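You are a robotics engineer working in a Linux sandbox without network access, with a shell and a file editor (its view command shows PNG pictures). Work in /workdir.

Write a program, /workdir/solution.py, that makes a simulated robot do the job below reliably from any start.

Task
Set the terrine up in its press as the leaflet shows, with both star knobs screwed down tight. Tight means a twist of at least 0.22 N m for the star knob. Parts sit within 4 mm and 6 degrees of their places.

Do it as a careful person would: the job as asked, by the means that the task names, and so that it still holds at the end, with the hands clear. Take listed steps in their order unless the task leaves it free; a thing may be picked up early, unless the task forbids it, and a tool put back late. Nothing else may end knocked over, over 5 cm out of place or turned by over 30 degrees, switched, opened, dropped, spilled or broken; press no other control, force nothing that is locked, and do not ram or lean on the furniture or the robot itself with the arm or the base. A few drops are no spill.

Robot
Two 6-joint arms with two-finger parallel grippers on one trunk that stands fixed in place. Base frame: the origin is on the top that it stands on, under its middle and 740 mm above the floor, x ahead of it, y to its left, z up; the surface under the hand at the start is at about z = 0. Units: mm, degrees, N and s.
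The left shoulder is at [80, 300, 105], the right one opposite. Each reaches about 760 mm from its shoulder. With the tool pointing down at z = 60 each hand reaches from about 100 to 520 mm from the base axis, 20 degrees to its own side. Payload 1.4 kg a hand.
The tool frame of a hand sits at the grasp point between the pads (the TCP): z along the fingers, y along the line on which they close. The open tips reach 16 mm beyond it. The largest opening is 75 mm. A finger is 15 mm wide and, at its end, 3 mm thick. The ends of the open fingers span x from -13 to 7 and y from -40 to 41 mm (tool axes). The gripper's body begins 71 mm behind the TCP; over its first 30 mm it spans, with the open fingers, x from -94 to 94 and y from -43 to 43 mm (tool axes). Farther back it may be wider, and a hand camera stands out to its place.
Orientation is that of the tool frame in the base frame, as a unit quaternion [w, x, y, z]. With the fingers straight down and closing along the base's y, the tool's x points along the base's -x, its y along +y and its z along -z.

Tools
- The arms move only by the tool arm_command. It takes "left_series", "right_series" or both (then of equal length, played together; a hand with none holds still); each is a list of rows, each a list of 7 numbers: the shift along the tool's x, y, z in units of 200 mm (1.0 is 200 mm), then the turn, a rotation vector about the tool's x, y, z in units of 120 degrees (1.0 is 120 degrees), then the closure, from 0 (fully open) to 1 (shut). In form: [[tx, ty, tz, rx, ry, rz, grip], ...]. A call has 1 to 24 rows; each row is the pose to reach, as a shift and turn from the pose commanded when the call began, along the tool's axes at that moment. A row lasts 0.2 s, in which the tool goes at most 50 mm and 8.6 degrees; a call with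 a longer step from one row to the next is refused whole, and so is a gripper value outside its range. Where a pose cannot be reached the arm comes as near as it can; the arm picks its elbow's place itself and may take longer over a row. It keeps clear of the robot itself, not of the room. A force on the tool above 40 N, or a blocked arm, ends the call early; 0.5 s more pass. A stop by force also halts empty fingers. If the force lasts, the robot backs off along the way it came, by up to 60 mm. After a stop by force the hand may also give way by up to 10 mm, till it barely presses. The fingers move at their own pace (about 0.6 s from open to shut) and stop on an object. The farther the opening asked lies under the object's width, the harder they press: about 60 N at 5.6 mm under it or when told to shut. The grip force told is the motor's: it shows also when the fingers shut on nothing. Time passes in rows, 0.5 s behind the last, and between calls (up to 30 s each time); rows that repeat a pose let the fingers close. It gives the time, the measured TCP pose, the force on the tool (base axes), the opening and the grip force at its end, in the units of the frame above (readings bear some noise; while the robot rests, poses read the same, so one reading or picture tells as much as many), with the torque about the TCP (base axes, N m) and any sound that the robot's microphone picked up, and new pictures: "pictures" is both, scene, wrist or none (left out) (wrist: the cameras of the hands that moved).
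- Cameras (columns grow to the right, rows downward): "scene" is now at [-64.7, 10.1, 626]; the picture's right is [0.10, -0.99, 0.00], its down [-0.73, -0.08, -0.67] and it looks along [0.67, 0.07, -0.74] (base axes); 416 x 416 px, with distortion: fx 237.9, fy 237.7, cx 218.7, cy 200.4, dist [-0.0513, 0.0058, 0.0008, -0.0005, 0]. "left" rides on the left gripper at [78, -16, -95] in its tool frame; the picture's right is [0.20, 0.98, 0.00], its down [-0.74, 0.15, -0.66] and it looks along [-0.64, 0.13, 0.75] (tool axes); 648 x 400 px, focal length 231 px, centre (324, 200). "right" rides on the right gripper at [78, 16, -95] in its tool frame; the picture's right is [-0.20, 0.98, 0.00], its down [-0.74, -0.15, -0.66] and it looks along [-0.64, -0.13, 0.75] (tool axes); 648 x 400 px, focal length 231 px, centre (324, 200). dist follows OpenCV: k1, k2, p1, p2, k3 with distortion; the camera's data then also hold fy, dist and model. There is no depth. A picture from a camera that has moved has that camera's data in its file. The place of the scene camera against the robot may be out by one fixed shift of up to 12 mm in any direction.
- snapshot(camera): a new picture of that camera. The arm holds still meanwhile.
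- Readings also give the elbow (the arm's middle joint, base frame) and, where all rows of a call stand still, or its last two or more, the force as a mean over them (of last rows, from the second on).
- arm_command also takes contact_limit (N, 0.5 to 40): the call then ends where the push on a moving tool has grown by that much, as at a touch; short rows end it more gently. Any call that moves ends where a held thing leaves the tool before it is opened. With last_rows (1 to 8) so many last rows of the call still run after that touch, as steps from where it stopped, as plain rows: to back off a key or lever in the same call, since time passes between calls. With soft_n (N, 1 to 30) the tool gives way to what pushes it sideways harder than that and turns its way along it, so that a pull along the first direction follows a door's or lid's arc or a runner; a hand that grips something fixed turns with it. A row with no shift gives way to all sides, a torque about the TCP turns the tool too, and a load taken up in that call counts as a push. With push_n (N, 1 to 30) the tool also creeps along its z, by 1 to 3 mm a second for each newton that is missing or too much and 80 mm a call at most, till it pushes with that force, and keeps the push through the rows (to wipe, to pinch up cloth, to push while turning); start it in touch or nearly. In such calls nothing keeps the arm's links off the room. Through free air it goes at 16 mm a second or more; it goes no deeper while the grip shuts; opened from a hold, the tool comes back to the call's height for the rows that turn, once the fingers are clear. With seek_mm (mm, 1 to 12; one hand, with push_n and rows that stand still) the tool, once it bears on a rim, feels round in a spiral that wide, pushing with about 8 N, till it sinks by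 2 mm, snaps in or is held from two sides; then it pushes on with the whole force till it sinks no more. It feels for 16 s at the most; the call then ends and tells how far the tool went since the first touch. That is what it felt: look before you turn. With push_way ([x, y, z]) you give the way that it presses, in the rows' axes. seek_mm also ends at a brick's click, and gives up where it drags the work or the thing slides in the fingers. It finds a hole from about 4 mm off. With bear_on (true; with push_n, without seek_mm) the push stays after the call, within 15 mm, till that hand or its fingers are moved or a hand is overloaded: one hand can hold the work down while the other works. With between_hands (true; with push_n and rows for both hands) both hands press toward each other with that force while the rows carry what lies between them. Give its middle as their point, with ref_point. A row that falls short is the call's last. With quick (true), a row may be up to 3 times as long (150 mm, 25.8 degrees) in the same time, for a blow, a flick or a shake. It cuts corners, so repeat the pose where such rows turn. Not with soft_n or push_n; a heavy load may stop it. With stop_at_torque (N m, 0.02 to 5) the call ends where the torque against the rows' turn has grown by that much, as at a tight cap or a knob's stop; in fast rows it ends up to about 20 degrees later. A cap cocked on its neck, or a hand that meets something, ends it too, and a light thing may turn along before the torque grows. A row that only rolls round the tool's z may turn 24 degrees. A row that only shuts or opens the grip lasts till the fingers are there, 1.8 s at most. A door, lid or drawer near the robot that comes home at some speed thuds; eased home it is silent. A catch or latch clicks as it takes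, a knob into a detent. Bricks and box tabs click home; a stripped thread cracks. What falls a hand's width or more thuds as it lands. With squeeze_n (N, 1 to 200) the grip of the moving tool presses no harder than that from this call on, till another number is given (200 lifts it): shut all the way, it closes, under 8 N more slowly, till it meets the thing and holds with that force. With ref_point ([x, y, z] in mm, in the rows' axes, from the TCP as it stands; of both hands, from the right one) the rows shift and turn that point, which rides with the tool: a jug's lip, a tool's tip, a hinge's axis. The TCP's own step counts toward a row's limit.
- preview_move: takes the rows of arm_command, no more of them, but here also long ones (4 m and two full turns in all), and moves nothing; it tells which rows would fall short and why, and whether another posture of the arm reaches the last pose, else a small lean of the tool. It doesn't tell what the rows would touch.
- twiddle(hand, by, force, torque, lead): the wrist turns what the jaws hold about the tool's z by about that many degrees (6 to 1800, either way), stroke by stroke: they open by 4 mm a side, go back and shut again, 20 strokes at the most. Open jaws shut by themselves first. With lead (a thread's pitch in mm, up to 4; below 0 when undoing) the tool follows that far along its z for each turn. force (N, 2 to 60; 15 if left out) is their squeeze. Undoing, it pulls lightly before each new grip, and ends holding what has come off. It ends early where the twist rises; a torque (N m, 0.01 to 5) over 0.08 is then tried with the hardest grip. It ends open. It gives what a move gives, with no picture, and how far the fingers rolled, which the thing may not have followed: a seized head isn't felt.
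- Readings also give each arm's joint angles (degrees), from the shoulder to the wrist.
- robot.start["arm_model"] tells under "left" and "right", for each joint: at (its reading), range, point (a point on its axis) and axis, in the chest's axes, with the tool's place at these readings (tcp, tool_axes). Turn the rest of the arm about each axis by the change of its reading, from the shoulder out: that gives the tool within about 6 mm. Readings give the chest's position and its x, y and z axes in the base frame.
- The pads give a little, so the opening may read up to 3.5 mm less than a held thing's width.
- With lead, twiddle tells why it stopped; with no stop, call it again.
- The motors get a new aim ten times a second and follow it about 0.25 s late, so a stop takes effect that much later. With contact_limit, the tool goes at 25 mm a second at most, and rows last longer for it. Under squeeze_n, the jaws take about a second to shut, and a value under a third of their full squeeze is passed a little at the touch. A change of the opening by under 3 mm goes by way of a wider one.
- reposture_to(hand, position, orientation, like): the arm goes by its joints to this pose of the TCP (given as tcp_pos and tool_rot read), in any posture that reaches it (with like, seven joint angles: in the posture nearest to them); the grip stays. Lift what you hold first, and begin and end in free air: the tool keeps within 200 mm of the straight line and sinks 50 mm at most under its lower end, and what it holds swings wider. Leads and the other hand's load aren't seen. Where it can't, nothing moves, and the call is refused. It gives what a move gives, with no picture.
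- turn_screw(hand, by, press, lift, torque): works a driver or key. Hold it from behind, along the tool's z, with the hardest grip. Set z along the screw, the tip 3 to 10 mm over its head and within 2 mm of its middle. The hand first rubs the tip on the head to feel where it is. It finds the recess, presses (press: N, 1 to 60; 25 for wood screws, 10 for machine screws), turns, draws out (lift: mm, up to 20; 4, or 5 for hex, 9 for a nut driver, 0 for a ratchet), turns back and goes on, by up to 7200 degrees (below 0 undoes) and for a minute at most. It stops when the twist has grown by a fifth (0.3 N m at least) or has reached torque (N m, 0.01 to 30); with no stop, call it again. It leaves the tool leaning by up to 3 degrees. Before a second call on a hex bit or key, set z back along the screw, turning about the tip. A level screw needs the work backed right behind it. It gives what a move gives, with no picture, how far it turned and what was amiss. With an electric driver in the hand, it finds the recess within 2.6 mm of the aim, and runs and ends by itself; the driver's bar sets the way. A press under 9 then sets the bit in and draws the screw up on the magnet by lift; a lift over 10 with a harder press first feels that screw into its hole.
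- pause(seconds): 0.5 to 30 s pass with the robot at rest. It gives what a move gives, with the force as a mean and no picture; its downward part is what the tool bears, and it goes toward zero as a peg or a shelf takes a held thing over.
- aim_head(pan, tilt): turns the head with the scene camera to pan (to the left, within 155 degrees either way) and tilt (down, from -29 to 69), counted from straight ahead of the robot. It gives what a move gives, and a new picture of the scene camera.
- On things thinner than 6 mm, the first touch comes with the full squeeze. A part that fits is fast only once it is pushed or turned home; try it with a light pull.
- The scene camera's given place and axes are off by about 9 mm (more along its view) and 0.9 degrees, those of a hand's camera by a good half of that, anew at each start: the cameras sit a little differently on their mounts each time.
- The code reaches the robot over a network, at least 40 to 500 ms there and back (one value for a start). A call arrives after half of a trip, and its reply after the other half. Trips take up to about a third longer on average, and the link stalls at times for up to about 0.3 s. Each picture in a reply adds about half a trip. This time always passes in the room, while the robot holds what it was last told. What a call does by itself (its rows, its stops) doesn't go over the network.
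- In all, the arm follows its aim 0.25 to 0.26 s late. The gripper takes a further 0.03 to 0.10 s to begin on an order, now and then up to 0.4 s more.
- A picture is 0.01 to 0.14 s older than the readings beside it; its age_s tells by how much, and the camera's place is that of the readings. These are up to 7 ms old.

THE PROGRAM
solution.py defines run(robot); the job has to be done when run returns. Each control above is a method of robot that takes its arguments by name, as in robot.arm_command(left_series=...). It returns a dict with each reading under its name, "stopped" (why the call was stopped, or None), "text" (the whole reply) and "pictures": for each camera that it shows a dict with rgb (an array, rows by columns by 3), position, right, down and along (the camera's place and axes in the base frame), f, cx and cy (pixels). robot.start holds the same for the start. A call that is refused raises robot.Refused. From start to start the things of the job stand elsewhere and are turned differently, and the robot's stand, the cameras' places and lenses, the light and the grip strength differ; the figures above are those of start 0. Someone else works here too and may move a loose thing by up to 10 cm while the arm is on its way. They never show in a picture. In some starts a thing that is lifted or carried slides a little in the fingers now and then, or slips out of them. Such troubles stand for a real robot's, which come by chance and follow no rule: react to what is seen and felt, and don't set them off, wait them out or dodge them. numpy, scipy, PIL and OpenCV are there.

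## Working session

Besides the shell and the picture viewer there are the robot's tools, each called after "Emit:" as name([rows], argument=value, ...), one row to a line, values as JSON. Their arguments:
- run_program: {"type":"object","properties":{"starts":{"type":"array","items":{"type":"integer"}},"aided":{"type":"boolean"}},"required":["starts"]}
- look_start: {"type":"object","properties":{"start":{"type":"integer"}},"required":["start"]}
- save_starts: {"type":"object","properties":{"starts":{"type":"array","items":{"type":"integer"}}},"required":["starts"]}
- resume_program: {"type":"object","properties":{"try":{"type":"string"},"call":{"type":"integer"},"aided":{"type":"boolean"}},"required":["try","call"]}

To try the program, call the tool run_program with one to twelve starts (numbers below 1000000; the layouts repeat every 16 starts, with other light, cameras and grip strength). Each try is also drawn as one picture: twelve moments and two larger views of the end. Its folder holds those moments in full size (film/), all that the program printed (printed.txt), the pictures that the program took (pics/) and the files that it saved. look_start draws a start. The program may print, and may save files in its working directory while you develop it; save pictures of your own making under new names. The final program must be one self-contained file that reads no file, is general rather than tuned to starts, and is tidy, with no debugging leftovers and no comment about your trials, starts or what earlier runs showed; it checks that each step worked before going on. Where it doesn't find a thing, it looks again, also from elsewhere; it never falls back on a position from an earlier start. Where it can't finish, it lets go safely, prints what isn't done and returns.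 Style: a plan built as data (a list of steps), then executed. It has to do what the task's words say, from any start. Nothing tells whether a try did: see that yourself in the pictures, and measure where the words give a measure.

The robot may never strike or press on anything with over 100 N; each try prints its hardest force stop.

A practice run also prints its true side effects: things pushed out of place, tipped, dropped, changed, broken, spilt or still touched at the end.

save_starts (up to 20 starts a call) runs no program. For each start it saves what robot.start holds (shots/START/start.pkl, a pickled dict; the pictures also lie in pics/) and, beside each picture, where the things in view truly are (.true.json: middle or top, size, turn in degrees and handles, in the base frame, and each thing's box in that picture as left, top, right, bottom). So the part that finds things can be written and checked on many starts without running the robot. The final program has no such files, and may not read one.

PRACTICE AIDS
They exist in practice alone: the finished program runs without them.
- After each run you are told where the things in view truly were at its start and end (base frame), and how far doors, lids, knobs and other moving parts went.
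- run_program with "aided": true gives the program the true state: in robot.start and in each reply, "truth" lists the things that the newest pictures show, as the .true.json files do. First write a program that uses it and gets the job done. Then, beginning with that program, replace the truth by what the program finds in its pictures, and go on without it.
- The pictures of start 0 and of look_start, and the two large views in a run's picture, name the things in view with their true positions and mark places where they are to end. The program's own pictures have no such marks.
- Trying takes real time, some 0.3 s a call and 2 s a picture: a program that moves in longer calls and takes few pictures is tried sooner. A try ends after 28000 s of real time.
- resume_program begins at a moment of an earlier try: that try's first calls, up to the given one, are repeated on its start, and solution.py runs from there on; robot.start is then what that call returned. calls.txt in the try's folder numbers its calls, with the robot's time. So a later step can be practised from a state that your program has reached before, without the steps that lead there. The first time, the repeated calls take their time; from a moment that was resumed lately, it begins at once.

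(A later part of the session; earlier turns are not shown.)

```bash
cd /workdir; cat src/a_geometry.py src/b_parts.py
```

```text
"""Sets a terrine up in its press: tray, mould, plate, two blocks, bar and two star knobs.

The head camera finds the parts.  The hand cameras measure them against models of their edges, and a
Kalman filter turns these measurements into the places of the parts and the errors of the arms.
Lengths are in mm, angles in degrees, and poses are 4 x 4 matrices in the base frame.
"""
from collections import namedtuple
from contextlib import suppress
from copy import copy, deepcopy
from itertools import product

import cv2
import numpy as np
from scipy import ndimage
from scipy.spatial.transform import Rotation


class Trouble(Exception):
    """An action did not work out; the step may try again."""


# ---------------------------------------------------------------- geometry

X, Y, Z = 0, 1, 2
norm = np.linalg.norm


def frame(rotation, place):
    pose = np.zeros(np.broadcast_shapes(np.shape(rotation)[:-2], np.shape(place)[:-1]) + (4, 4))
    pose[..., :3, :3], pose[..., :3, 3], pose[..., 3, 3] = rotation, place, 1
    return pose


def shift(x=0, y=0, z=0):
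    return frame(np.eye(3), np.stack(np.broadcast_arrays(x, y, z), -1))


def turn(axis, angle):
    pose = np.tile(np.eye(4), np.shape(angle) + (1, 1))
    i, j = (axis + 1) % 3, (axis + 2) % 3
    pose[..., i, i] = pose[..., j, j] = np.cos(np.radians(angle))
    pose[..., j, i] = np.sin(np.radians(angle))
    pose[..., i, j] = -pose[..., j, i]
    return pose


def inv(pose):
    back = np.swapaxes(pose[..., :3, :3], -1, -2)
    return frame(back, -(back @ pose[..., :3, 3:])[..., 0])


def twist(six):
    """The pose that a shift and a rotation vector describe."""
    six = np.asarray(six, float)
    return frame(Rotation.from_rotvec(six[..., 3:], degrees=True).as_matrix(), six[..., :3])


def untwist(pose):
    return np.concatenate([pose[..., :3, 3], Rotation.from_matrix(pose[..., :3, :3]).as_rotvec(degrees=True)], -1)


def put(pose, points):
    return points @ np.swapaxes(pose[..., :3, :3], -1, -2) + pose[..., None, :3, 3]


def scatter(pose, sizes):
    """The covariance, in the axes of a pose, of shifts and turns of these sizes along and about the outer axes."""
    axes = np.kron(np.eye(2), pose[:3, :3].T)
    return (axes * np.square(sizes)) @ axes.T


def yaw_of(pose):
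    return np.degrees(np.arctan2(pose[1, 0], pose[0, 0]))


def tilt_of(pose):
    """How far the z axis of a pose leans from upright."""
    return np.degrees(np.arccos(np.clip(pose[..., 2, 2], -1, 1)))


def upright(pose, height):
    return shift(*pose[:2, 3], height) @ turn(Z, yaw_of(pose))


# ---------------------------------------------------------------- the arms' build

SIDES = {"left": 1, "right": -1}
LOWEST = np.array([-148, -88, 22, -88, 2, -118.0])
HIGHEST = np.array([148, 118, 175, 88, 178, 118.0])
UPPER_ARM, FOREARM, FOREARM_BEND = 264.0, np.hypot(245, 60), np.degrees(np.arctan2(60, 245))
DOWN = turn(Y, 180)
WRIST_TO_TOOL = DOWN @ shift(44, 0, 166.3)
PARKED = np.array([-138, 15, 72, 85, 90, 0.0])
READY = np.array([0, -5, 72, 85, 90, 0.0])
STIFFNESS = np.array([1.4, 1.4, 1.4, 0.17, 0.17, 0.17])  # N m per degree


def shoulder(side):
    return shift(60, 300 * side, 105)


def lens(side):
    """The hand camera's place in the tool frame, by design."""
    axes = [[0.2029 * side, -0.7386, -0.643], [0.9792, 0.1523 * side, 0.1336 * side], [0, -0.6567, 0.7541]]
    return frame(Rotation.from_matrix(axes).as_matrix(), [77.9, -16.1 * side, -95])


def links(side, q):
    """The frames of forearm, wrist and tool at the joint angles q."""
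    upper = shoulder(side) @ turn(Z, -side * q[..., 0]) @ shift(20) @ turn(Y, q[..., 1])
    forearm = upper @ shift(z=UPPER_ARM) @ turn(Y, q[..., 2] - 90)
    wrist = forearm @ shift(245, 0, 60) @ turn(Y, q[..., 3] - 90) @ shift(z=-74)
    return forearm, wrist, wrist @ turn(X, side * (q[..., 4] - 90)) @ turn(Z, side * q[..., 5]) @ WRIST_TO_TOOL


def forward(side, q):
    return links(side, q)[2]


def backward(side, tool):
    """The joint angles for a tool pose; out of reach, they break the joints' limits."""
    wrist = inv(shoulder(side)) @ tool @ inv(WRIST_TO_TOOL)
    swing = np.degrees(np.arctan2(wrist[..., 1, 3], wrist[..., 0, 3]))
    wrist = turn(Z, -swing) @ wrist
    pitch = np.arctan2(wrist[..., 0, 2], wrist[..., 2, 2])
    lean = np.degrees(np.arcsin(np.clip(-wrist[..., 1, 2], -1, 1)))
    roll = np.degrees(np.arctan2(wrist[..., 1, 0], wrist[..., 1, 1]))
    out, up = wrist[..., 0, 3] - 20 + 74 * np.sin(pitch), wrist[..., 2, 3] + 74 * np.cos(pitch)
    span = np.hypot(out, up)
    rise = np.arccos(np.clip((UPPER_ARM ** 2 + span ** 2 - FOREARM ** 2) / (2 * UPPER_ARM * span), -1, 1))
    bend = np.arccos(np.clip((span ** 2 - UPPER_ARM ** 2 - FOREARM ** 2) / (2 * UPPER_ARM * FOREARM), -1, 1))
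    lift, elbow = np.degrees(np.arctan2(out, up) - rise), np.degrees(bend) + FOREARM_BEND
    return np.stack([-side * swing, lift, elbow, np.degrees(pitch) + 180 - lift - elbow,
                     90 + side * lean, side * roll], -1)


def outreach(q):
    """How far the wrist is from the arm's upright axis."""
    out = 20 + UPPER_ARM * np.sin(np.radians(q[..., 1])) - 74 * np.sin(np.radians(q[..., 1:4].sum(-1) - 180))
    return out + FOREARM * np.sin(np.radians(q[..., 1] + q[..., 2] - FOREARM_BEND))


def leeway(q):
    """Degrees left to the nearest limit; a wrist close to the arm's own axis counts as one."""
    return np.minimum(np.minimum(q - LOWEST, HIGHEST - q).min(-1), (outreach(q) - 70) / 5)


def deadband(q):
    """How far friction keeps each joint behind its aim; the shoulder's grows with its burden."""
    return np.array([0.22, 0.1 + 0.0017 * outreach(q), 0.55, 0.5, 0.48, 0.4])


# Outlines of the left hand's shut fingers as its camera sees them; the right hand is their mirror image.
FINGER_OUTLINES = (
    (-1, [(-61.44, -3.62, -49.2), (-16.78, -0.47, 0.65), (-2.16, -0.04, 13.51), (6.47, -0.35, 15.39),
          (6.66, -2.75, 15.73), (7.05, -7.51, -12.07), (6.92, -25.25, -54.24), (6.75, -25.31, -62.06),
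          (-41.59, -24.98, -62.1)]),
    (1, [(5.3, 24.22, -68.56), (6.12, 23.55, -49.12), (6.78, 7.37, -11.61), (6.94, 2.64, 15.53),
         (5.63, 0.37, 16.02), (-6.98, -0.14, 12.63), (-50.03, 2.18, -36.74), (7.97, -35.47, -64.38),
         (-13.44, -35.88, -65.01)]))
FINGER_TIP = np.array([[7, 0, 16], [-2, 0, 15], [-8, 0, 11.5], [-17, 0, 0.5]])
FINGER_BALLS = np.array([
    (5, 1.5, 14, 2), (-1, 1.5, 13, 2), (-7, 2, 9, 2), (4, 2.5, 5, 3), (-5, 2.5, 1, 3), (-14, 2.5, -1, 3),
    (2, 4, -10, 5), (-11, 4, -11, 5), (-23, 4, -13, 5), (0, 7, -26, 8), (-17, 7, -27, 8), (-34, 6, -28, 7),
    (-3, 12, -46, 13), (-26, 12, -47, 13), (-50, 10, -49, 11), (-70, 10, -57, 11), (-86, 10, -64, 10)])
HAND_BALLS = np.array([(x, y, -83, 17) for x in (-82, -57, -32, -8) for y in (-31, 0, 31)]
                      + [(-44, 0, z, 33) for z in (-112, -140, -170)]
                      + [(90, -18, -111, 24), (58, -12, -116, 16), (30, -6, -121, 16), (2, 0, -126, 16)])
WRIST_BALLS = np.array([(0, 0, 0, 40), (0, 0, 74, 42), (68, 0, 0, 40), (40, 0, 50, 35)])
FOREARM_BALLS = np.array([(x, 0, 60, 38) for x in (50, 100, 150, 200)] + [(0, 0, 0, 50)])
BALL = np.array([way / norm(way) for way in product((-1, 0, 1), repeat=3) if any(way)])
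FINE = 4.0  # balls round what is placed finely, the fingers and their load, count as so much smaller


def hand_balls(side, opening):
    fingers = [(FINGER_BALLS + (0, opening / 2, 0, -FINE)) * (1, s, 1, 1) for s in (-1, 1)]
    return np.vstack(fingers + [HAND_BALLS * (1, side, 1, 1)])


# ---------------------------------------------------------------- models of the parts

LIGHT, DARK, BLUE, ORANGE, METAL, COOL = range(6)  # what an edge has on its inner side
ALWAYS, FAR, NEAR = 0, -1, 1  # the side of a part on which an edge shows


def outline(a, b, r, x=0.0, step=2.5):
    """Points round a rounded rectangle of half sizes a, b, counter-clockwise and evenly spaced."""
    angles = np.radians(np.linspace(0, 90, 12) + np.arange(0, 360, 90)[:, None])
    centres = np.array([(1, 1), (-1, 1), (-1, -1), (1, -1)]) * (a - r, b - r) + (x, 0)
    loop = (centres[:, None] + r * np.stack([np.cos(angles), np.sin(angles)], -1)).reshape(-1, 2)
    loop = np.vstack([loop, loop[:1]])
    way = np.r_[0, np.cumsum(norm(np.diff(loop, axis=0), axis=1))]
    marks = np.linspace(0, way[-1], max(16, int(way[-1] / step)), endpoint=False)
    return np.stack([np.interp(marks, way, loop[:, 0]), np.interp(marks, way, loop[:, 1])], -1)


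def circle(r, x=0.0):
    return outline(r, r, r, x, 2.0)


def rod(a, b, r, low, high, contrast, x=0.0, y=0.0):
    return outline(a, b, r, x, 0.5) + (0, y), low, high, contrast


def prism(a, b, r, low, high, x=0.0, y=0.0):
    """An upright prism on a rounded rectangle."""
    return x, y, a, b, r, low, high


def walls(a, b, thick, high):
    return ([prism(a, thick / 2, 1, 0, high, y=s * (b - thick / 2)) for s in (-1, 1)]
            + [prism(thick / 2, b, 1, 0, high, x=s * (a - thick / 2)) for s in (-1, 1)])


class Shape:
    """The solid prisms of a part and the edges that a camera sees of it.

    loops: (points, height, contrast, side), where reversed points bound a hole.
    rods: upright prisms that show their two flanks.
    """

    def __init__(self, prisms, loops, rods=()):
        self.prisms, self.rods = np.array(prisms, float), rods
        self.height = self.prisms[:, 6].max()
        self.half = (abs(self.prisms[:, :2]) + self.prisms[:, 2:4]).max(0)
        loops_in_space = [np.c_[xy, np.full(len(xy), z)] for xy, z, _, _ in loops]
        self.points = np.vstack(loops_in_space)
        self.runs = np.vstack([(np.roll(loop, -1, 0) - np.roll(loop, 1, 0)) / 2 for loop in loops_in_space])
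        self.contrasts, self.sides = (np.concatenate([np.full(len(loop[0]), loop[k]) for loop in loops])
                                      for k in (2, 3))
        self.corners = np.array([(x + i * a * k, y + j * b * k, z) for x, y, a, b, r, *heights in prisms
                                 for k in [1 - 0.3 * r / max(a, b)]
                                 for i in (-1, 1) for j in (-1, 1) for z in heights])

    def edges(self, eye):
        """Points on the edges seen from the eye, the stretch that each stands for, and their contrasts."""
        facing = np.sign((np.cross(self.runs, (0, 0, 1)) * (eye - self.points)).sum(1))
        shown = (self.sides == ALWAYS) | (self.sides == facing)
        found = [(self.points[shown], self.runs[shown], self.contrasts[shown])]
        for ring, low, high, contrast in self.rods:
            count = int((high - low) / 2.5)
            heights = low + (high - low) * (np.arange(count) + 0.5) / count
            sight = (ring - eye[:2]) @ (1, 1j)
            bearings = np.angle(sight / sight.mean())
            for s in ENDS if np.ptp(bearings) < 3 else ():
                found.append((np.c_[np.tile(ring[(s * bearings).argmin()], (count, 1)), heights],
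                              np.tile((0, 0, s * (high - low) / count), (count, 1)), np.full(count, contrast)))
        return [np.concatenate(column) for column in zip(*found)]

    def hides(self, eye, points, grow=None):
        """Which points lie behind the part; without grow, its own edges don't count as hidden."""
        x, y, a, b, r, low, high = self.prisms.T
        root = np.sqrt(0.5)
        axes = np.array([(1, 0, 0), (0, 1, 0), (root, root, 0), (root, -root, 0), (0, 0, 1)])
        slant = (a + b - 2 * r) * root + r
        half = np.c_[a, b, slant, slant, (high - low) / 2] + (-0.7 - 0.09 * r[:, None] if grow is None else grow)
        middle = (np.c_[x, y, (low + high) / 2] - eye) @ axes.T
        pace = 1 / ((points - eye) @ axes.T + 1e-9)[:, None]
        enter, leave = middle * pace - half * abs(pace), middle * pace + half * abs(pace)
        return (np.maximum(enter.max(-1), 0) < np.minimum(leave.min(-1), 1)).any(1)

    def distance(self, points):
        x, y, a, b, r, low, high = self.prisms.T
        u, v = abs(points[..., :1] - x) - (a - r), abs(points[..., 1:2] - y) - (b - r)
        flat = np.hypot(np.maximum(u, 0), np.maximum(v, 0)) + np.minimum(np.maximum(u, v), 0) - r
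        tall = abs(points[..., 2:] - (low + high) / 2) - (high - low) / 2
        return (np.hypot(np.maximum(flat, 0), np.maximum(tall, 0)) + np.minimum(np.maximum(flat, tall), 0)).min(-1)

    def balls(self):
        """Balls that fill the underside of the part, for when it is carried."""
        r = min(7, self.height / 2)
        spots = [np.linspace(r - half, half - r, 1 + int(np.ceil((half - r) / 10))) for half in self.half]
        return np.array([(x, y, r, r) for x in spots[0] for y in spots[1]])


STUD_X, STUD_TOP, RING_X = 118.1, 133.7, 48.0
ENDS = (-1, 1)
STAR = np.array([(18.9 + 2.37 * np.cos(5 * a)) * np.array([np.cos(a), np.sin(a)])
                 for a in np.radians(np.arange(0, 360, 6))])
LOBES = 14.7 * np.array([(np.cos(a), np.sin(a)) for a in np.radians(np.arange(0, 360, 72))])
CARD, CARD_SLOPE = outline(215, 76.5, 1, step=6), np.sqrt(3)  # a leaflet leans back on its struts

SHAPES = {
    "press": Shape(
        [prism(135, 58, 1, 0, 10)]
        + [prism(r, r, r, low, high, s * STUD_X) for s in ENDS for r, low, high in ((7, 10, 110), (4, 110, STUD_TOP))],
        [(outline(135, 57.75, 1), 10, METAL, ALWAYS)]
        + [(circle(r, s * STUD_X), z, METAL, FAR) for s in ENDS for r, z in ((7, 110.2), (3.8, STUD_TOP))],
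        [rod(r, r, r, low, high, METAL, s * STUD_X)
         for s in ENDS for r, low, high in ((7, 10, 110), (3.8, 110, STUD_TOP))]),
    "tray": Shape(
        [prism(95, 42.5, 8, 0, 3)] + walls(92, 42.5, 2.5, 20)[:2] + walls(95, 39.5, 2.5, 20)[2:],
        [(outline(95, 42.4, 8), 20, LIGHT, ALWAYS), (outline(92.3, 40, 5.8)[::-1], 20.3, LIGHT, ALWAYS)]),
    "mould": Shape(
        [prism(80, 27.7, 5, 0, 45)] + walls(78.5, 27.7, 3.5, 60)[:2] + walls(80, 26, 3.5, 60)[2:],
        [(outline(80, 27.65, 4.9), 60, ORANGE, FAR), (outline(76.95, 24.05, 2)[::-1], 59.3, ORANGE, FAR),
         (outline(79.3, 27, 4.9), 0, ORANGE, NEAR)]),
    "plate": Shape(
        [prism(75.5, 23.5, 2, 0, 9), prism(18, 7, 1.5, 9, 36)]
        + [prism(17.4, 17.4, 17.4, 9, 17.2, s * RING_X) for s in ENDS],
        [(outline(75.2, 23.3, 2), 9, LIGHT, NEAR), (outline(75.2, 23.3, 2), 9, METAL, FAR),
         (outline(75.1, 23.1, 2), 2.6, METAL, NEAR), (outline(17.5, 6.65, 1.5), 35.9, METAL, FAR)]
        + [(ring, 17.3, LIGHT, side) for s in ENDS for ring, side in (
            (circle(17.35, s * RING_X), ALWAYS), (circle(14.5, s * RING_X)[::-1], FAR),
            (circle(15, s * RING_X)[::-1], NEAR))],
        [rod(75.2, 23.3, 2, 3, 9, METAL), rod(17.5, 6.65, 1.5, 9, 35, METAL)]),
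    "block": Shape(
        [prism(12.2, 12.2, 12.2, 0, 40)],
        [(circle(11.7), 39.9, BLUE, FAR), (circle(12.17), 0.6, BLUE, NEAR)], [rod(12.15, 12.15, 12.15, 2, 36, BLUE)]),
    "bar": Shape(
        [prism(133, 14, 5, 0, 12)],
        [(outline(133, 14, 5), 11.9, METAL, ALWAYS)]
        + [(circle(4.25, s * STUD_X)[::-1], 11.7, METAL, ALWAYS) for s in ENDS]),
    "knob": Shape(
        [prism(16, 16, 16, 11, 23.7), prism(11.1, 11.1, 11.1, 0, 11)]
        + [prism(6.5, 6.5, 6.5, 11, 23.7, x, y) for x, y in LOBES],
        [(STAR, 23.7, DARK, FAR), (STAR, 11, DARK, NEAR), (circle(11.1), -0.3, DARK, NEAR),
         (circle(5.25)[::-1], 23.7, LIGHT, ALWAYS)],
        [rod(11.1, 11.1, 11.1, 0, 11, DARK)] + [rod(6.5, 6.5, 6.5, 11, 23.7, DARK, x, y) for x, y in LOBES]),
    "leaflet": Shape(
        [prism(215, (190 - y) / 2, 1, 0, y * CARD_SLOPE, y=(190 + y) / 2 - 20) for y in np.linspace(13, 153, 12)],
        [(CARD + (0, 56.5), (CARD[:, 1] + 76.5) * CARD_SLOPE, LIGHT, ALWAYS)]),
}


class Fingers:
    """The silhouette of a hand's fingers, to be fitted like a Shape."""

    def __init__(self, side, width):
        points, runs = [], []
        for finger, corners in FINGER_OUTLINES:
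            corners = (np.array(corners) + (0, finger * width / 2, 0)) * (1, side, 1)
            for start, end in zip(corners, corners[1:]):
                shares = np.linspace(0.15, 0.85, 2 + int(norm(end - start) / 3))[:, None]
                points.append(start + (end - start) * shares)
                runs.append(np.tile(side * (end - start) / len(shares), (len(shares), 1)))
        self.points, self.runs = np.vstack(points), np.vstack(runs)

    def edges(self, eye):
        return self.points, self.runs, np.full(len(self.points), DARK)

    def hides(self, eye, points):
        return np.zeros(len(points), bool)
```

```bash
cd /workdir; cat src/i_job.py
```

```text
# ---------------------------------------------------------------- the job

# A step: what is done with which part; the part beneath it and how much of its play in that one may be used;
# its place on the press; and how far above that place it begins to slide in.
Step = namedtuple("Step", "action kind base play x height entry")
PLAN = [
    Step("place", "tray", "press", 0, 0, 11, 8),
    Step("place", "mould", "tray", 1, 0, 15, 16),
    Step("place", "plate", "mould", (0.8, 0.2), 0, 60, 15),
    Step("place", "block", "plate", 1.2, -RING_X, 70, 7.5),
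    Step("place", "block", "plate", 1.2, RING_X, 70, 7.5),
    Step("place", "bar", "press", 0, 0, 110, 24),
    Step("fasten", "knob", "press", 0, -STUD_X, 130, 4),
    Step("fasten", "knob", "press", 0, STUD_X, 130, 4),
]
TRIES = 10
HEAD_VIEWS, MORE_HEAD_VIEWS = ((0, 52), (32, 52), (-32, 52)), ((0, 69), (60, 55), (-60, 55))
HAND_VIEWS = ((520, 80), (500, 380), (230, 120))  # the points that the left hand looks at, and mirrored the right
# How a part may move in the fingers: it slides a little, it swings, or it was gripped far from its middle.
SLIDES = np.array([(3, 0.3, 5, 1.5, 6, 1), (6, 0.3, 6, 1.5, 18, 1), (40, 0.3, 2, 1, 2, 0.5)])
PITCH, TIGHT_HEIGHT = 1.25, 122.0
STROKES = 34  # so many are enough to run a knob down
TIGHT_TORQUE = 0.38  # N m beyond the free-running reading; 0.22 are asked for
LIGHT_SQUEEZE = 10  # N, so that the fingers slip on a knob before they can drag the press round


class Descent:
    """Lowers what an arm holds to a goal; goal() tells the latest idea of that pose."""

    def __init__(self, planner, arm, goal, entry):
        self.arm, self.thing, self.goal, self.entry, self.aside = arm, arm.load, goal, entry, np.eye(4)
        cost, ways = planner.giving(arm, self.thing, goal(), entry, [arm.grasp.grip], inv(self.thing.pose)[None], 3)
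        if not np.isfinite(cost[0]):
            raise Trouble(f"the {self.thing.kind} cannot be set down as it is held")
        self.way = ways[0]
        self.errors = RANDOM.normal(size=(400, 3)) * (1.6, 1.6, 0.7 * (self.thing.part.turns == 2))
        self.odds = np.ones(len(self.errors))

    def tool(self, height, motion=np.eye(4)):
        return shift(z=height) @ self.goal() @ self.aside @ motion @ self.way @ inv(self.thing.pose)

    def offset(self):
        return inv(self.goal()) @ self.thing.place() @ inv(self.way)

    def height(self):
        return self.offset()[2, 3]

    def beside(self):
        return norm(self.offset()[:2, 3]) > 7

    def wiggle(self, height):
        phase = np.radians(np.arange(1, 25) * 30)
        size = 4.5 * abs(np.sin(phase / 4)) ** 0.5
        sway = size * np.sin(1.5 * phase) * 30 / max(self.thing.shape.half[0], 75)
        self.arm.trace(self.tool(height, shift(size * np.cos(phase), size * np.sin(phase)) @ turn(Z, sway)), 20)

    def step_aside(self, tried):
        """Aims at where the opening likeliest is, now that it has not been found at this offset."""
        def fits(first, second):
            x, y, yaw = np.moveaxis(abs(first - second), -1, 0)
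            return np.maximum(x, y + np.radians(yaw) * self.thing.shape.half[0]) < 1.4

        self.odds[fits(self.errors, np.r_[tried[:2, 3], yaw_of(tried)])] *= 0.1
        x, y, yaw = self.errors[(fits(self.errors[:, None], self.errors) @ self.odds).argmax()]
        self.aside = shift(x, y) @ turn(Z, yaw)

    def sinks(self):
        """Tries to slide the part home, and tells whether it went."""
        arm, inside, home = self.arm, self.entry - 3.5, min(self.entry / 2, 4)
        arm.glide(self.tool(max(self.entry - 7, 0)), 3)
        self.tried = self.offset()
        if self.height() > inside:
            self.wiggle(self.entry - 5)
        if self.height() > inside + 1 or self.beside():
            return False
        if self.height() > 6:
            arm.glide(self.tool(2), 3)
        arm.push = 1.5
        arm.glide(self.tool(-1), 3)
        if self.height() > home:
            self.wiggle(-1)
        return self.height() < home and not self.beside()

    def bites(self):
        """Tries to start a knob on its thread, and tells whether it then withstands a light pull."""
        arm = self.arm
        arm.glide(self.tool(2), 3)
        self.tried, arm.push = self.offset(), 2
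        self.wiggle(0)
        arm.trace(self.tool(-1, turn(Z, np.linspace(0, -FIRST_STROKE, 16)[1:])), 30)
        low, arm.push = self.height(), None
        arm.glide(self.tool(low + 6, turn(Z, -FIRST_STROKE)), 3)
        return self.height() < low + 2.5


class Job:
    def __init__(self, robot):
        self.belief = Belief()
        self.head = Head(robot, self.belief)
        self.arms = [Arm(robot, self.belief, name) for name in SIDES]
        self.things = [Thing(self.belief, kind) for kind in ["press"] + [step.kind for step in PLAN]]
        self.press, self.room = self.things[0], Room(self.things)
        self.planner, self.finder = Planner(self.room, self.arms), Finder(self.belief, self.room)
        self.calibrated, self.done = set(), {}

    # ---- looking

    def first(self, kind):
        return next(thing for thing in self.things if thing.kind == kind)

    def unused(self, kind):
        """The parts of a kind that no step is done with; one that has got onto the press goes before the others."""
        parts = [thing for thing in self.things
                 if thing.kind == kind and thing.known and thing not in self.done.values()]
        return [thing for thing in parts if thing.place()[2, 3] > 30] or parts

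    def look(self, arm, *things, least=LEAST_SUPPORT):
        """Takes a picture and measures the things in it.  Tells of each whether it is there, or None."""
        picture, seen = arm.snap(), []
        for thing in things:
            others = [other for other in self.finder.others(thing)
                      if norm(other.place()[:2, 3] - thing.place()[:2, 3]) < 330]
            drifts = SLIDES if thing.held else [ON_TABLE * (2 if thing.carrier else 4 if thing is self.press else 8)]
            if thing.held:
                self.belief.doubt(thing, SLIDES[0] / 8)
            seen.append(self.belief.observe(arm, picture, thing, others, drifts, least))
        return seen

    def lose(self, thing):
        self.finder.refuted.append((thing.kind, thing.place()[:3, 3]))
        thing.forget()
        raise Trouble(f"the {thing.kind} is not where it was thought to be")

    def head_views(self, aims):
        pictures = [self.head.snap(pan, tilt) for pan, tilt in aims]
        for picture, arm in product(pictures, self.arms):
            for hull in arm.hulls():
                picture.cover(put(inv(self.head.camera(picture)), hull), 1)
        return [(self.head, picture) for picture in pictures]

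    def further_views(self):
        """Yields views from ever other places: the head's first, then the hands'."""
        yield self.head_views(MORE_HEAD_VIEWS)
        if self.press.known and not any(arm.load for arm in self.arms):
            for arm in self.arms:
                self.call(arm)
                for centre in [self.press.place()[:3, 3] + (0, 0, 60)] + [(x, y * arm.side, 0) for x, y in HAND_VIEWS]:
                    for q in self.planner.viewpoints(arm, centre, 2):
                        self.room.travel(arm, q)
                        yield [(arm, arm.snap())]

    def survey(self, step):
        """Finds the things afresh.  The part of the step may also have got onto the press."""
        for arm in self.arms:
            self.park(arm)
        finder, overview, further = self.finder, self.head_views(HEAD_VIEWS), self.further_views()
        finder.hunches = [(step.kind, self.seat(step), self.press)] if self.press.known else []
        finder.find_leaflets(overview)
        finder.review(overview)
        finder.scan(overview, SURE)
        finder.map_clutter(overview)
        views = list(overview)
        while finder.missing and (more := next(further, None)):
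            finder.scan(more, SURE)
            views += more
        finder.scan(views, LIKELY)
        finder.map_clutter(overview)
        if not self.press.known:
            raise Trouble("the press is not to be seen")

    def inspect(self, thing):
        """Measures a part on the press afresh, from two sides."""
        arm, seen = self.call_any(), []
        self.belief.doubt(thing, ON_TABLE + ASKEW / 2)
        for q in self.planner.viewpoints(arm, thing.place()[:3, 3], 2):
            self.room.travel(arm, q)
            seen += self.look(arm, self.press, thing)[1:]
        if True not in seen:
            self.lose(thing)

    def calibrate(self, arm):
        """Learns the camera's mount from the fingers, and the joints' errors from views of the press.

        A misfit in the first picture would mislead all later ones, so each picture is tried as the first.
        """
        def learn(order):
            self.belief.restore(naive)
            supports = []
            for picture in order:
                self.belief.observe(arm, picture, self.press, self.finder.others(self.press))
                supports.append(self.press.support)
                arm.wobble(0)
            return np.array(supports), self.belief.backup()

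        pictures = []
        arm.unlearn()
        self.belief.doubt(self.press, ON_TABLE)
        for q in self.planner.viewpoints(arm, self.press.place()[:3, 3] + (0, 0, 30), 7):
            self.room.travel(arm, q)
            if not pictures:
                arm.see_fingers()
                naive = self.belief.backup()
            pictures.append(arm.snap())
            supports, best = max((learn(pictures[i:] + pictures[:i]) for i in range(len(pictures))),
                                 key=lambda outcome: outcome[0].sum())
            self.belief.restore(best)
            if (supports > 0.47).sum() >= 4:
                self.calibrated.add(arm)
                return
        self.lose(self.press)

    # ---- moving

    def park(self, arm):
        """Takes an arm out of the way; with a load it only swings outward."""
        if arm.load:
            self.room.travel(arm, np.r_[-50, READY[1:]])
        elif not arm.parked:
            self.room.travel(arm, np.r_[arm.q[0], READY[1:]])
            arm.follow([PARKED], 44)

    def call(self, arm):
        """Makes room for an arm and brings it out; the first time, its errors are measured."""
        for other in self.arms:
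            if other is not arm:
                self.park(other)
        if arm.parked:
            arm.follow([READY], 44)
        elif arm.adrift:
            self.room.travel(arm, np.r_[np.clip(arm.q[0], -120, 120), READY[1:]])
        if arm.adrift:
            arm.take_aim()
        if arm not in self.calibrated:
            self.calibrate(arm)

    def call_any(self):
        """Calls the arm that is out already, or else the one nearer to the press."""
        arm = min(self.arms, key=lambda arm: (arm.parked, -arm.side * self.press.place()[1, 3]))
        self.call(arm)
        return arm

    def withdraw(self, arm, far):
        """Draws a hand back, or lifts its load, in a way that is within its reach."""
        ways = [backed(arm.place(), far), arm.place() @ shift(z=-far)] * (not arm.load)
        for goal in ways + [shift(z=far) @ arm.place(), shift(z=far / 2) @ arm.place()]:
            if leeway(arm.posture(goal)) > -2:
                return arm.glide(goal, 6 if arm.load else 8)

    def approach(self, thing, choice, far):
        """Brings the open fingers round a thing, measuring it on the way."""
        arm, before = choice.arm, thing.place()
        self.call(arm)
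        arm.grasp, arm.opening = choice, choice.grip.opening
        self.room.travel(arm, arm.posture(backed(thing.place() @ choice.reach, far)))
        # A long part that has been moved lengthwise still shows many of its edges.
        wary = thing.part.turns == 2 and not self.finder.doubts(thing, before)
        for distance in (32, 8):
            least = (0.6 if distance > 8 else thing.support - 0.22) if wary else 0
            if self.look(arm, thing, least=max(least, LEAST_SUPPORT)) != [True]:
                self.lose(thing)
            moved = untwist(inv(before) @ thing.place())
            if distance > 8 and (norm(moved[:3]) > 14 or norm(moved[3:]) > 10):
                raise Trouble(f"the {thing.kind} lies otherwise than was thought")
            arm.glide(backed(thing.place() @ choice.reach, distance))
        arm.settle(thing.place() @ choice.reach, 1.2, 3)

    def take(self, thing, choice):
        """Grips a thing and lifts it."""
        arm = choice.arm
        self.approach(thing, choice, 65)
        off = untwist(inv(arm.place()) @ thing.place() @ choice.reach)
        arm.grip(0)
        if not arm.holds():
            arm.grip(choice.grip.opening)
            self.lose(thing)
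        meant = twist(off * (1, 0, 1, 0, 1, 0)) @ inv(choice.hold)
        self.belief.assume(thing, meant, (1.2, 0.4, 1.2, 0.8, 1.2, 0.6), arm)
        arm.load = thing
        self.withdraw(arm, 25)
        self.check_load(arm)

    def check_load(self, arm, *marks):
        """Measures the load in the fingers, and the marks beneath it."""
        if not arm.holds():
            arm.drop()
            raise Trouble("the part has slipped out of the fingers")
        return self.look(arm, *marks, arm.load)[:-1]

    def release(self, arm, carrier):
        """Lets go of the load where it stands and draws back."""
        thing = arm.load
        arm.relax()
        self.belief.hand_over(thing, carrier, (0.8, 0.8, 1.5, 1, 1, 1))
        arm.load = None
        arm.grip(min(arm.width + 15, WIDEST))
        self.withdraw(arm, 40)

    def set_down(self, arm, spot):
        """Puts the load on the table."""
        thing, descent = arm.load, Descent(self.planner, arm, lambda: spot, 0)
        self.room.travel(arm, arm.posture(descent.tool(16)))
        self.check_load(arm)
        arm.glide(descent.tool(4), 4)
        arm.push = 1
        arm.glide(descent.tool(-1.5), 3)
        self.release(arm, None)
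        self.belief.assume(thing, upright(thing.pose, 0), ON_TABLE * 2)
        self.look(arm, thing)

    def seat(self, step):
        """Where a step's part is to go: as near its place on the press as its play in the part beneath allows."""
        base = inv(self.press.place()) @ self.first(step.base).place()
        yaw = (yaw_of(base) + 90) % 180 - 90
        off = base[:2, 3] + (0, step.x * np.radians(yaw))
        x, y = np.sign(off) * np.maximum(abs(off) - step.play, 0)
        return self.press.place() @ shift(step.x + x, y, step.height) @ turn(Z, yaw)

    def fetch(self, step):
        """Takes a part for a step; if no one grasp will do, it is first moved to where one does."""
        goal = self.seat(step)
        for hop in range(3):
            loose = self.unused(step.kind)
            if not loose:
                raise Trouble(f"no {step.kind} is to be seen")
            choice, thing = min(((self.planner.choose(thing, goal, step.entry), thing) for thing in loose),
                                key=lambda pair: pair[0].cost)
            cost, spot = self.planner.relay(thing, goal, step.entry) if choice.cost > 45 else (np.inf, None)
            if cost < choice.cost - 10 * hop:
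                choice = self.planner.choose(thing, spot, 0)
            else:
                spot = None
            if choice.arm:
                self.take(thing, choice)
                if spot is None:
                    return choice.arm
                self.set_down(choice.arm, spot)
        raise Trouble(f"the {step.kind} cannot be brought to its place")

    def insert(self, arm, step, test):
        """Carries the load to its place and tries it there, each time a little aside, till it passes the test."""
        marks = dict.fromkeys([self.press, self.first(step.base)])
        descent = Descent(self.planner, arm, lambda: self.seat(step), step.entry)
        self.room.travel(arm, arm.posture(descent.tool(step.entry + 14)))
        seen = self.check_load(arm, *marks)
        for attempt in range(5):
            slide = arm.grasp.hold @ arm.load.pose
            if norm(slide[:3, 3]) > 16 or tilt_of(slide) > 13:
                raise Trouble(f"the {step.kind} has slid in the fingers")
            arm.settle(descent.tool(step.entry + 7), 1.5, 2)
            seen += self.check_load(arm, *marks)
            if True not in seen and False in seen:
                self.lose(self.press)
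            arm.settle(descent.tool(step.entry + 4), 0.7, 5)
            if test(descent):
                return
            arm.push = None
            arm.glide(shift(z=step.entry + 7 - descent.height()) @ arm.place(), 4)
            descent.step_aside(descent.tried)
        raise Trouble(f"the {step.kind} does not go in")

    def sits_well(self, thing, step):
        offset = shift(-step.x, 0, -step.height) @ thing.pose
        yaw = (yaw_of(offset) + 90) % 180 - 90 if thing.part.turns == 2 else 0
        return norm(offset[:2, 3]) < 3.5 and offset[2, 3] < max(4, step.entry / 3) and np.hypot(yaw, tilt_of(offset)) < 5

    def in_place(self, step):
        """The step's part if, after some trouble, it proves to sit in its place all the same."""
        for thing in self.unused(step.kind):
            if thing.carrier is self.press:
                self.inspect(thing)
                if self.sits_well(thing, step):
                    return thing
        return None

    # ---- the actions of the plan, which return their part

    def place(self, step):
        """Sets a part in its place and checks in a picture that it sits there."""
        thing = self.in_place(step)
        if not thing:
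            arm = self.fetch(step)
            thing = arm.load
            self.insert(arm, step, Descent.sinks)
            self.release(arm, self.press)
            seen = self.look(arm, *dict.fromkeys([self.press, self.first(step.base)]), thing)[-1]
            if not (seen and self.sits_well(thing, step)):
                raise Trouble(f"the {step.kind} is not seen to sit well")
        self.belief.constrain(thing, upright(thing.pose, step.height), (9, 9, 0.4, 0.3, 0.3, 9))
        return thing

    def fasten(self, step):
        """Starts a knob on its stud and screws it tight."""
        knob = self.in_place(step)
        if not knob:
            arm = self.fetch(step)
            knob = arm.load
            self.insert(arm, step, Descent.bites)
            self.release(arm, self.press)
            self.belief.assume(knob, shift(step.x, 0, step.height) @ turn(Z, yaw_of(knob.pose)),
                               (0.4, 0.4, 1, 0.5, 0.5, 4), self.press)
            self.look(arm, self.press, knob)
        if not self.tighten(knob):
            self.belief.assume(knob, self.seat(step) @ turn(Z, yaw_of(knob.pose)), ON_TABLE + ASKEW)
            raise Trouble("the knob has not taken to its thread")
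        return knob

    def tighten(self, knob):
        """Spins a knob down in a light grip and, when it stops, turns it on in a firm one.  Tells if it is tight."""
        choice = self.planner.turning(knob)
        if not choice.arm:
            raise Trouble("the knob is out of reach")
        arm, free = choice.arm, []
        self.approach(knob, choice._replace(grip=choice.grip._replace(opening=56)), 40)

        def swing(start, end, opening, **options):
            arm.opening = opening
            angles = np.linspace(start, end, 2 + int(abs(end - start) / 7))[1:]
            arm.trace(knob.place() @ turn(Z, -angles) @ choice.reach, 40, **options)
            return arm.reply[arm.name + "_wrist_torque"][Z]

        for stroke in range(STROKES + 6):
            arm.push = 1.5 if stroke < 4 else None
            torque = swing(0, STROKE, 0, squeeze_n=LIGHT_SQUEEZE)
            arm.push = None
            if not arm.holds():
                self.lose(knob)
            knob.pose[2, 3] = max(knob.pose[2, 3] - PITCH * STROKE / 360, TIGHT_HEIGHT)
            idle = np.clip(np.median(free), 0.04, 0.15) if free else 0.1
            free.append(torque)
            if torque > idle + 0.17 or stroke >= STROKES:
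                swing(STROKE, STROKE / 2, 56)
                arm.grip(0)
                for angle in np.arange(STROKE / 2, STROKE, 1.2):
                    if swing(angle, angle + 1.2, 0) > idle + TIGHT_TORQUE:
                        arm.relax()
                        arm.grip(56)
                        self.withdraw(arm, 40)
                        return True
            swing(STROKE, 0, 56)
        return False

    # ---- going through the plan

    def free_hands(self):
        """After trouble, gets the hands and their loads clear of the work."""
        for arm in self.arms:
            arm.push, arm.adrift = None, True
            if not arm.load and arm.opening < WIDEST:
                arm.grip(min(max(arm.width + 15 * (arm.opening == 0), arm.opening), WIDEST))
            if not arm.parked and self.room.gaps(arm, arm.q, arm.width, arm.load) < 22:
                self.withdraw(arm, 30)
            if arm.load:
                self.check_load(arm)

    def put_loads_down(self):
        for arm in self.arms:
            if arm.load:
                self.set_down(arm, self.planner.resting_place(arm))

    def carry_out(self, step):
        """Does a step, trying again after trouble, and tells whether it is done."""
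        for attempt in range(TRIES):
            self.planner.whim = 2.0 * attempt
            try:
                if attempt:
                    self.free_hands()
                if attempt % 3 == 2:
                    self.calibrated.clear()
                if self.finder.missing:
                    self.survey(step)
                self.put_loads_down()
                if not self.calibrated:
                    self.call_any()
                self.done[step] = getattr(self, step.action)(step)
                return True
            except Trouble as trouble:
                print(f"To {step.action} the {step.kind}: {trouble}.")
        return False

    def stand_down(self):
        """Leaves the hands empty and clear.  A load for which there is no room is lowered till it touches."""
        for attempt in range(6):
            with suppress(Trouble):
                for arm in self.arms:
                    if arm.load and attempt > 2:
                        with suppress(Trouble):
                            arm.trace(shift(z=-np.arange(3, arm.place()[2, 3] + 3, 3)) @ arm.place(), 5, contact_limit=12)
                        arm.drop()
                if attempt or len(self.done) < len(PLAN):
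                    self.free_hands()
                    self.put_loads_down()
                for arm in self.arms:
                    self.park(arm)
                return
        print("The hands could not be parked.")

    def run(self):
        for arm in self.arms:
            with suppress(Trouble):
                arm.follow([np.r_[arm.q[0], READY[1:]], PARKED], 44)
        for step in PLAN:
            if not self.carry_out(step):
                break
        self.stand_down()
        left = [f"{step.action} the {step.kind}" for step in PLAN if step not in self.done]
        print("Not done: " + ", ".join(left) + "." if left else "The terrine is in its press and both knobs are tight.")


def run(robot):
    Job(robot).run()
```

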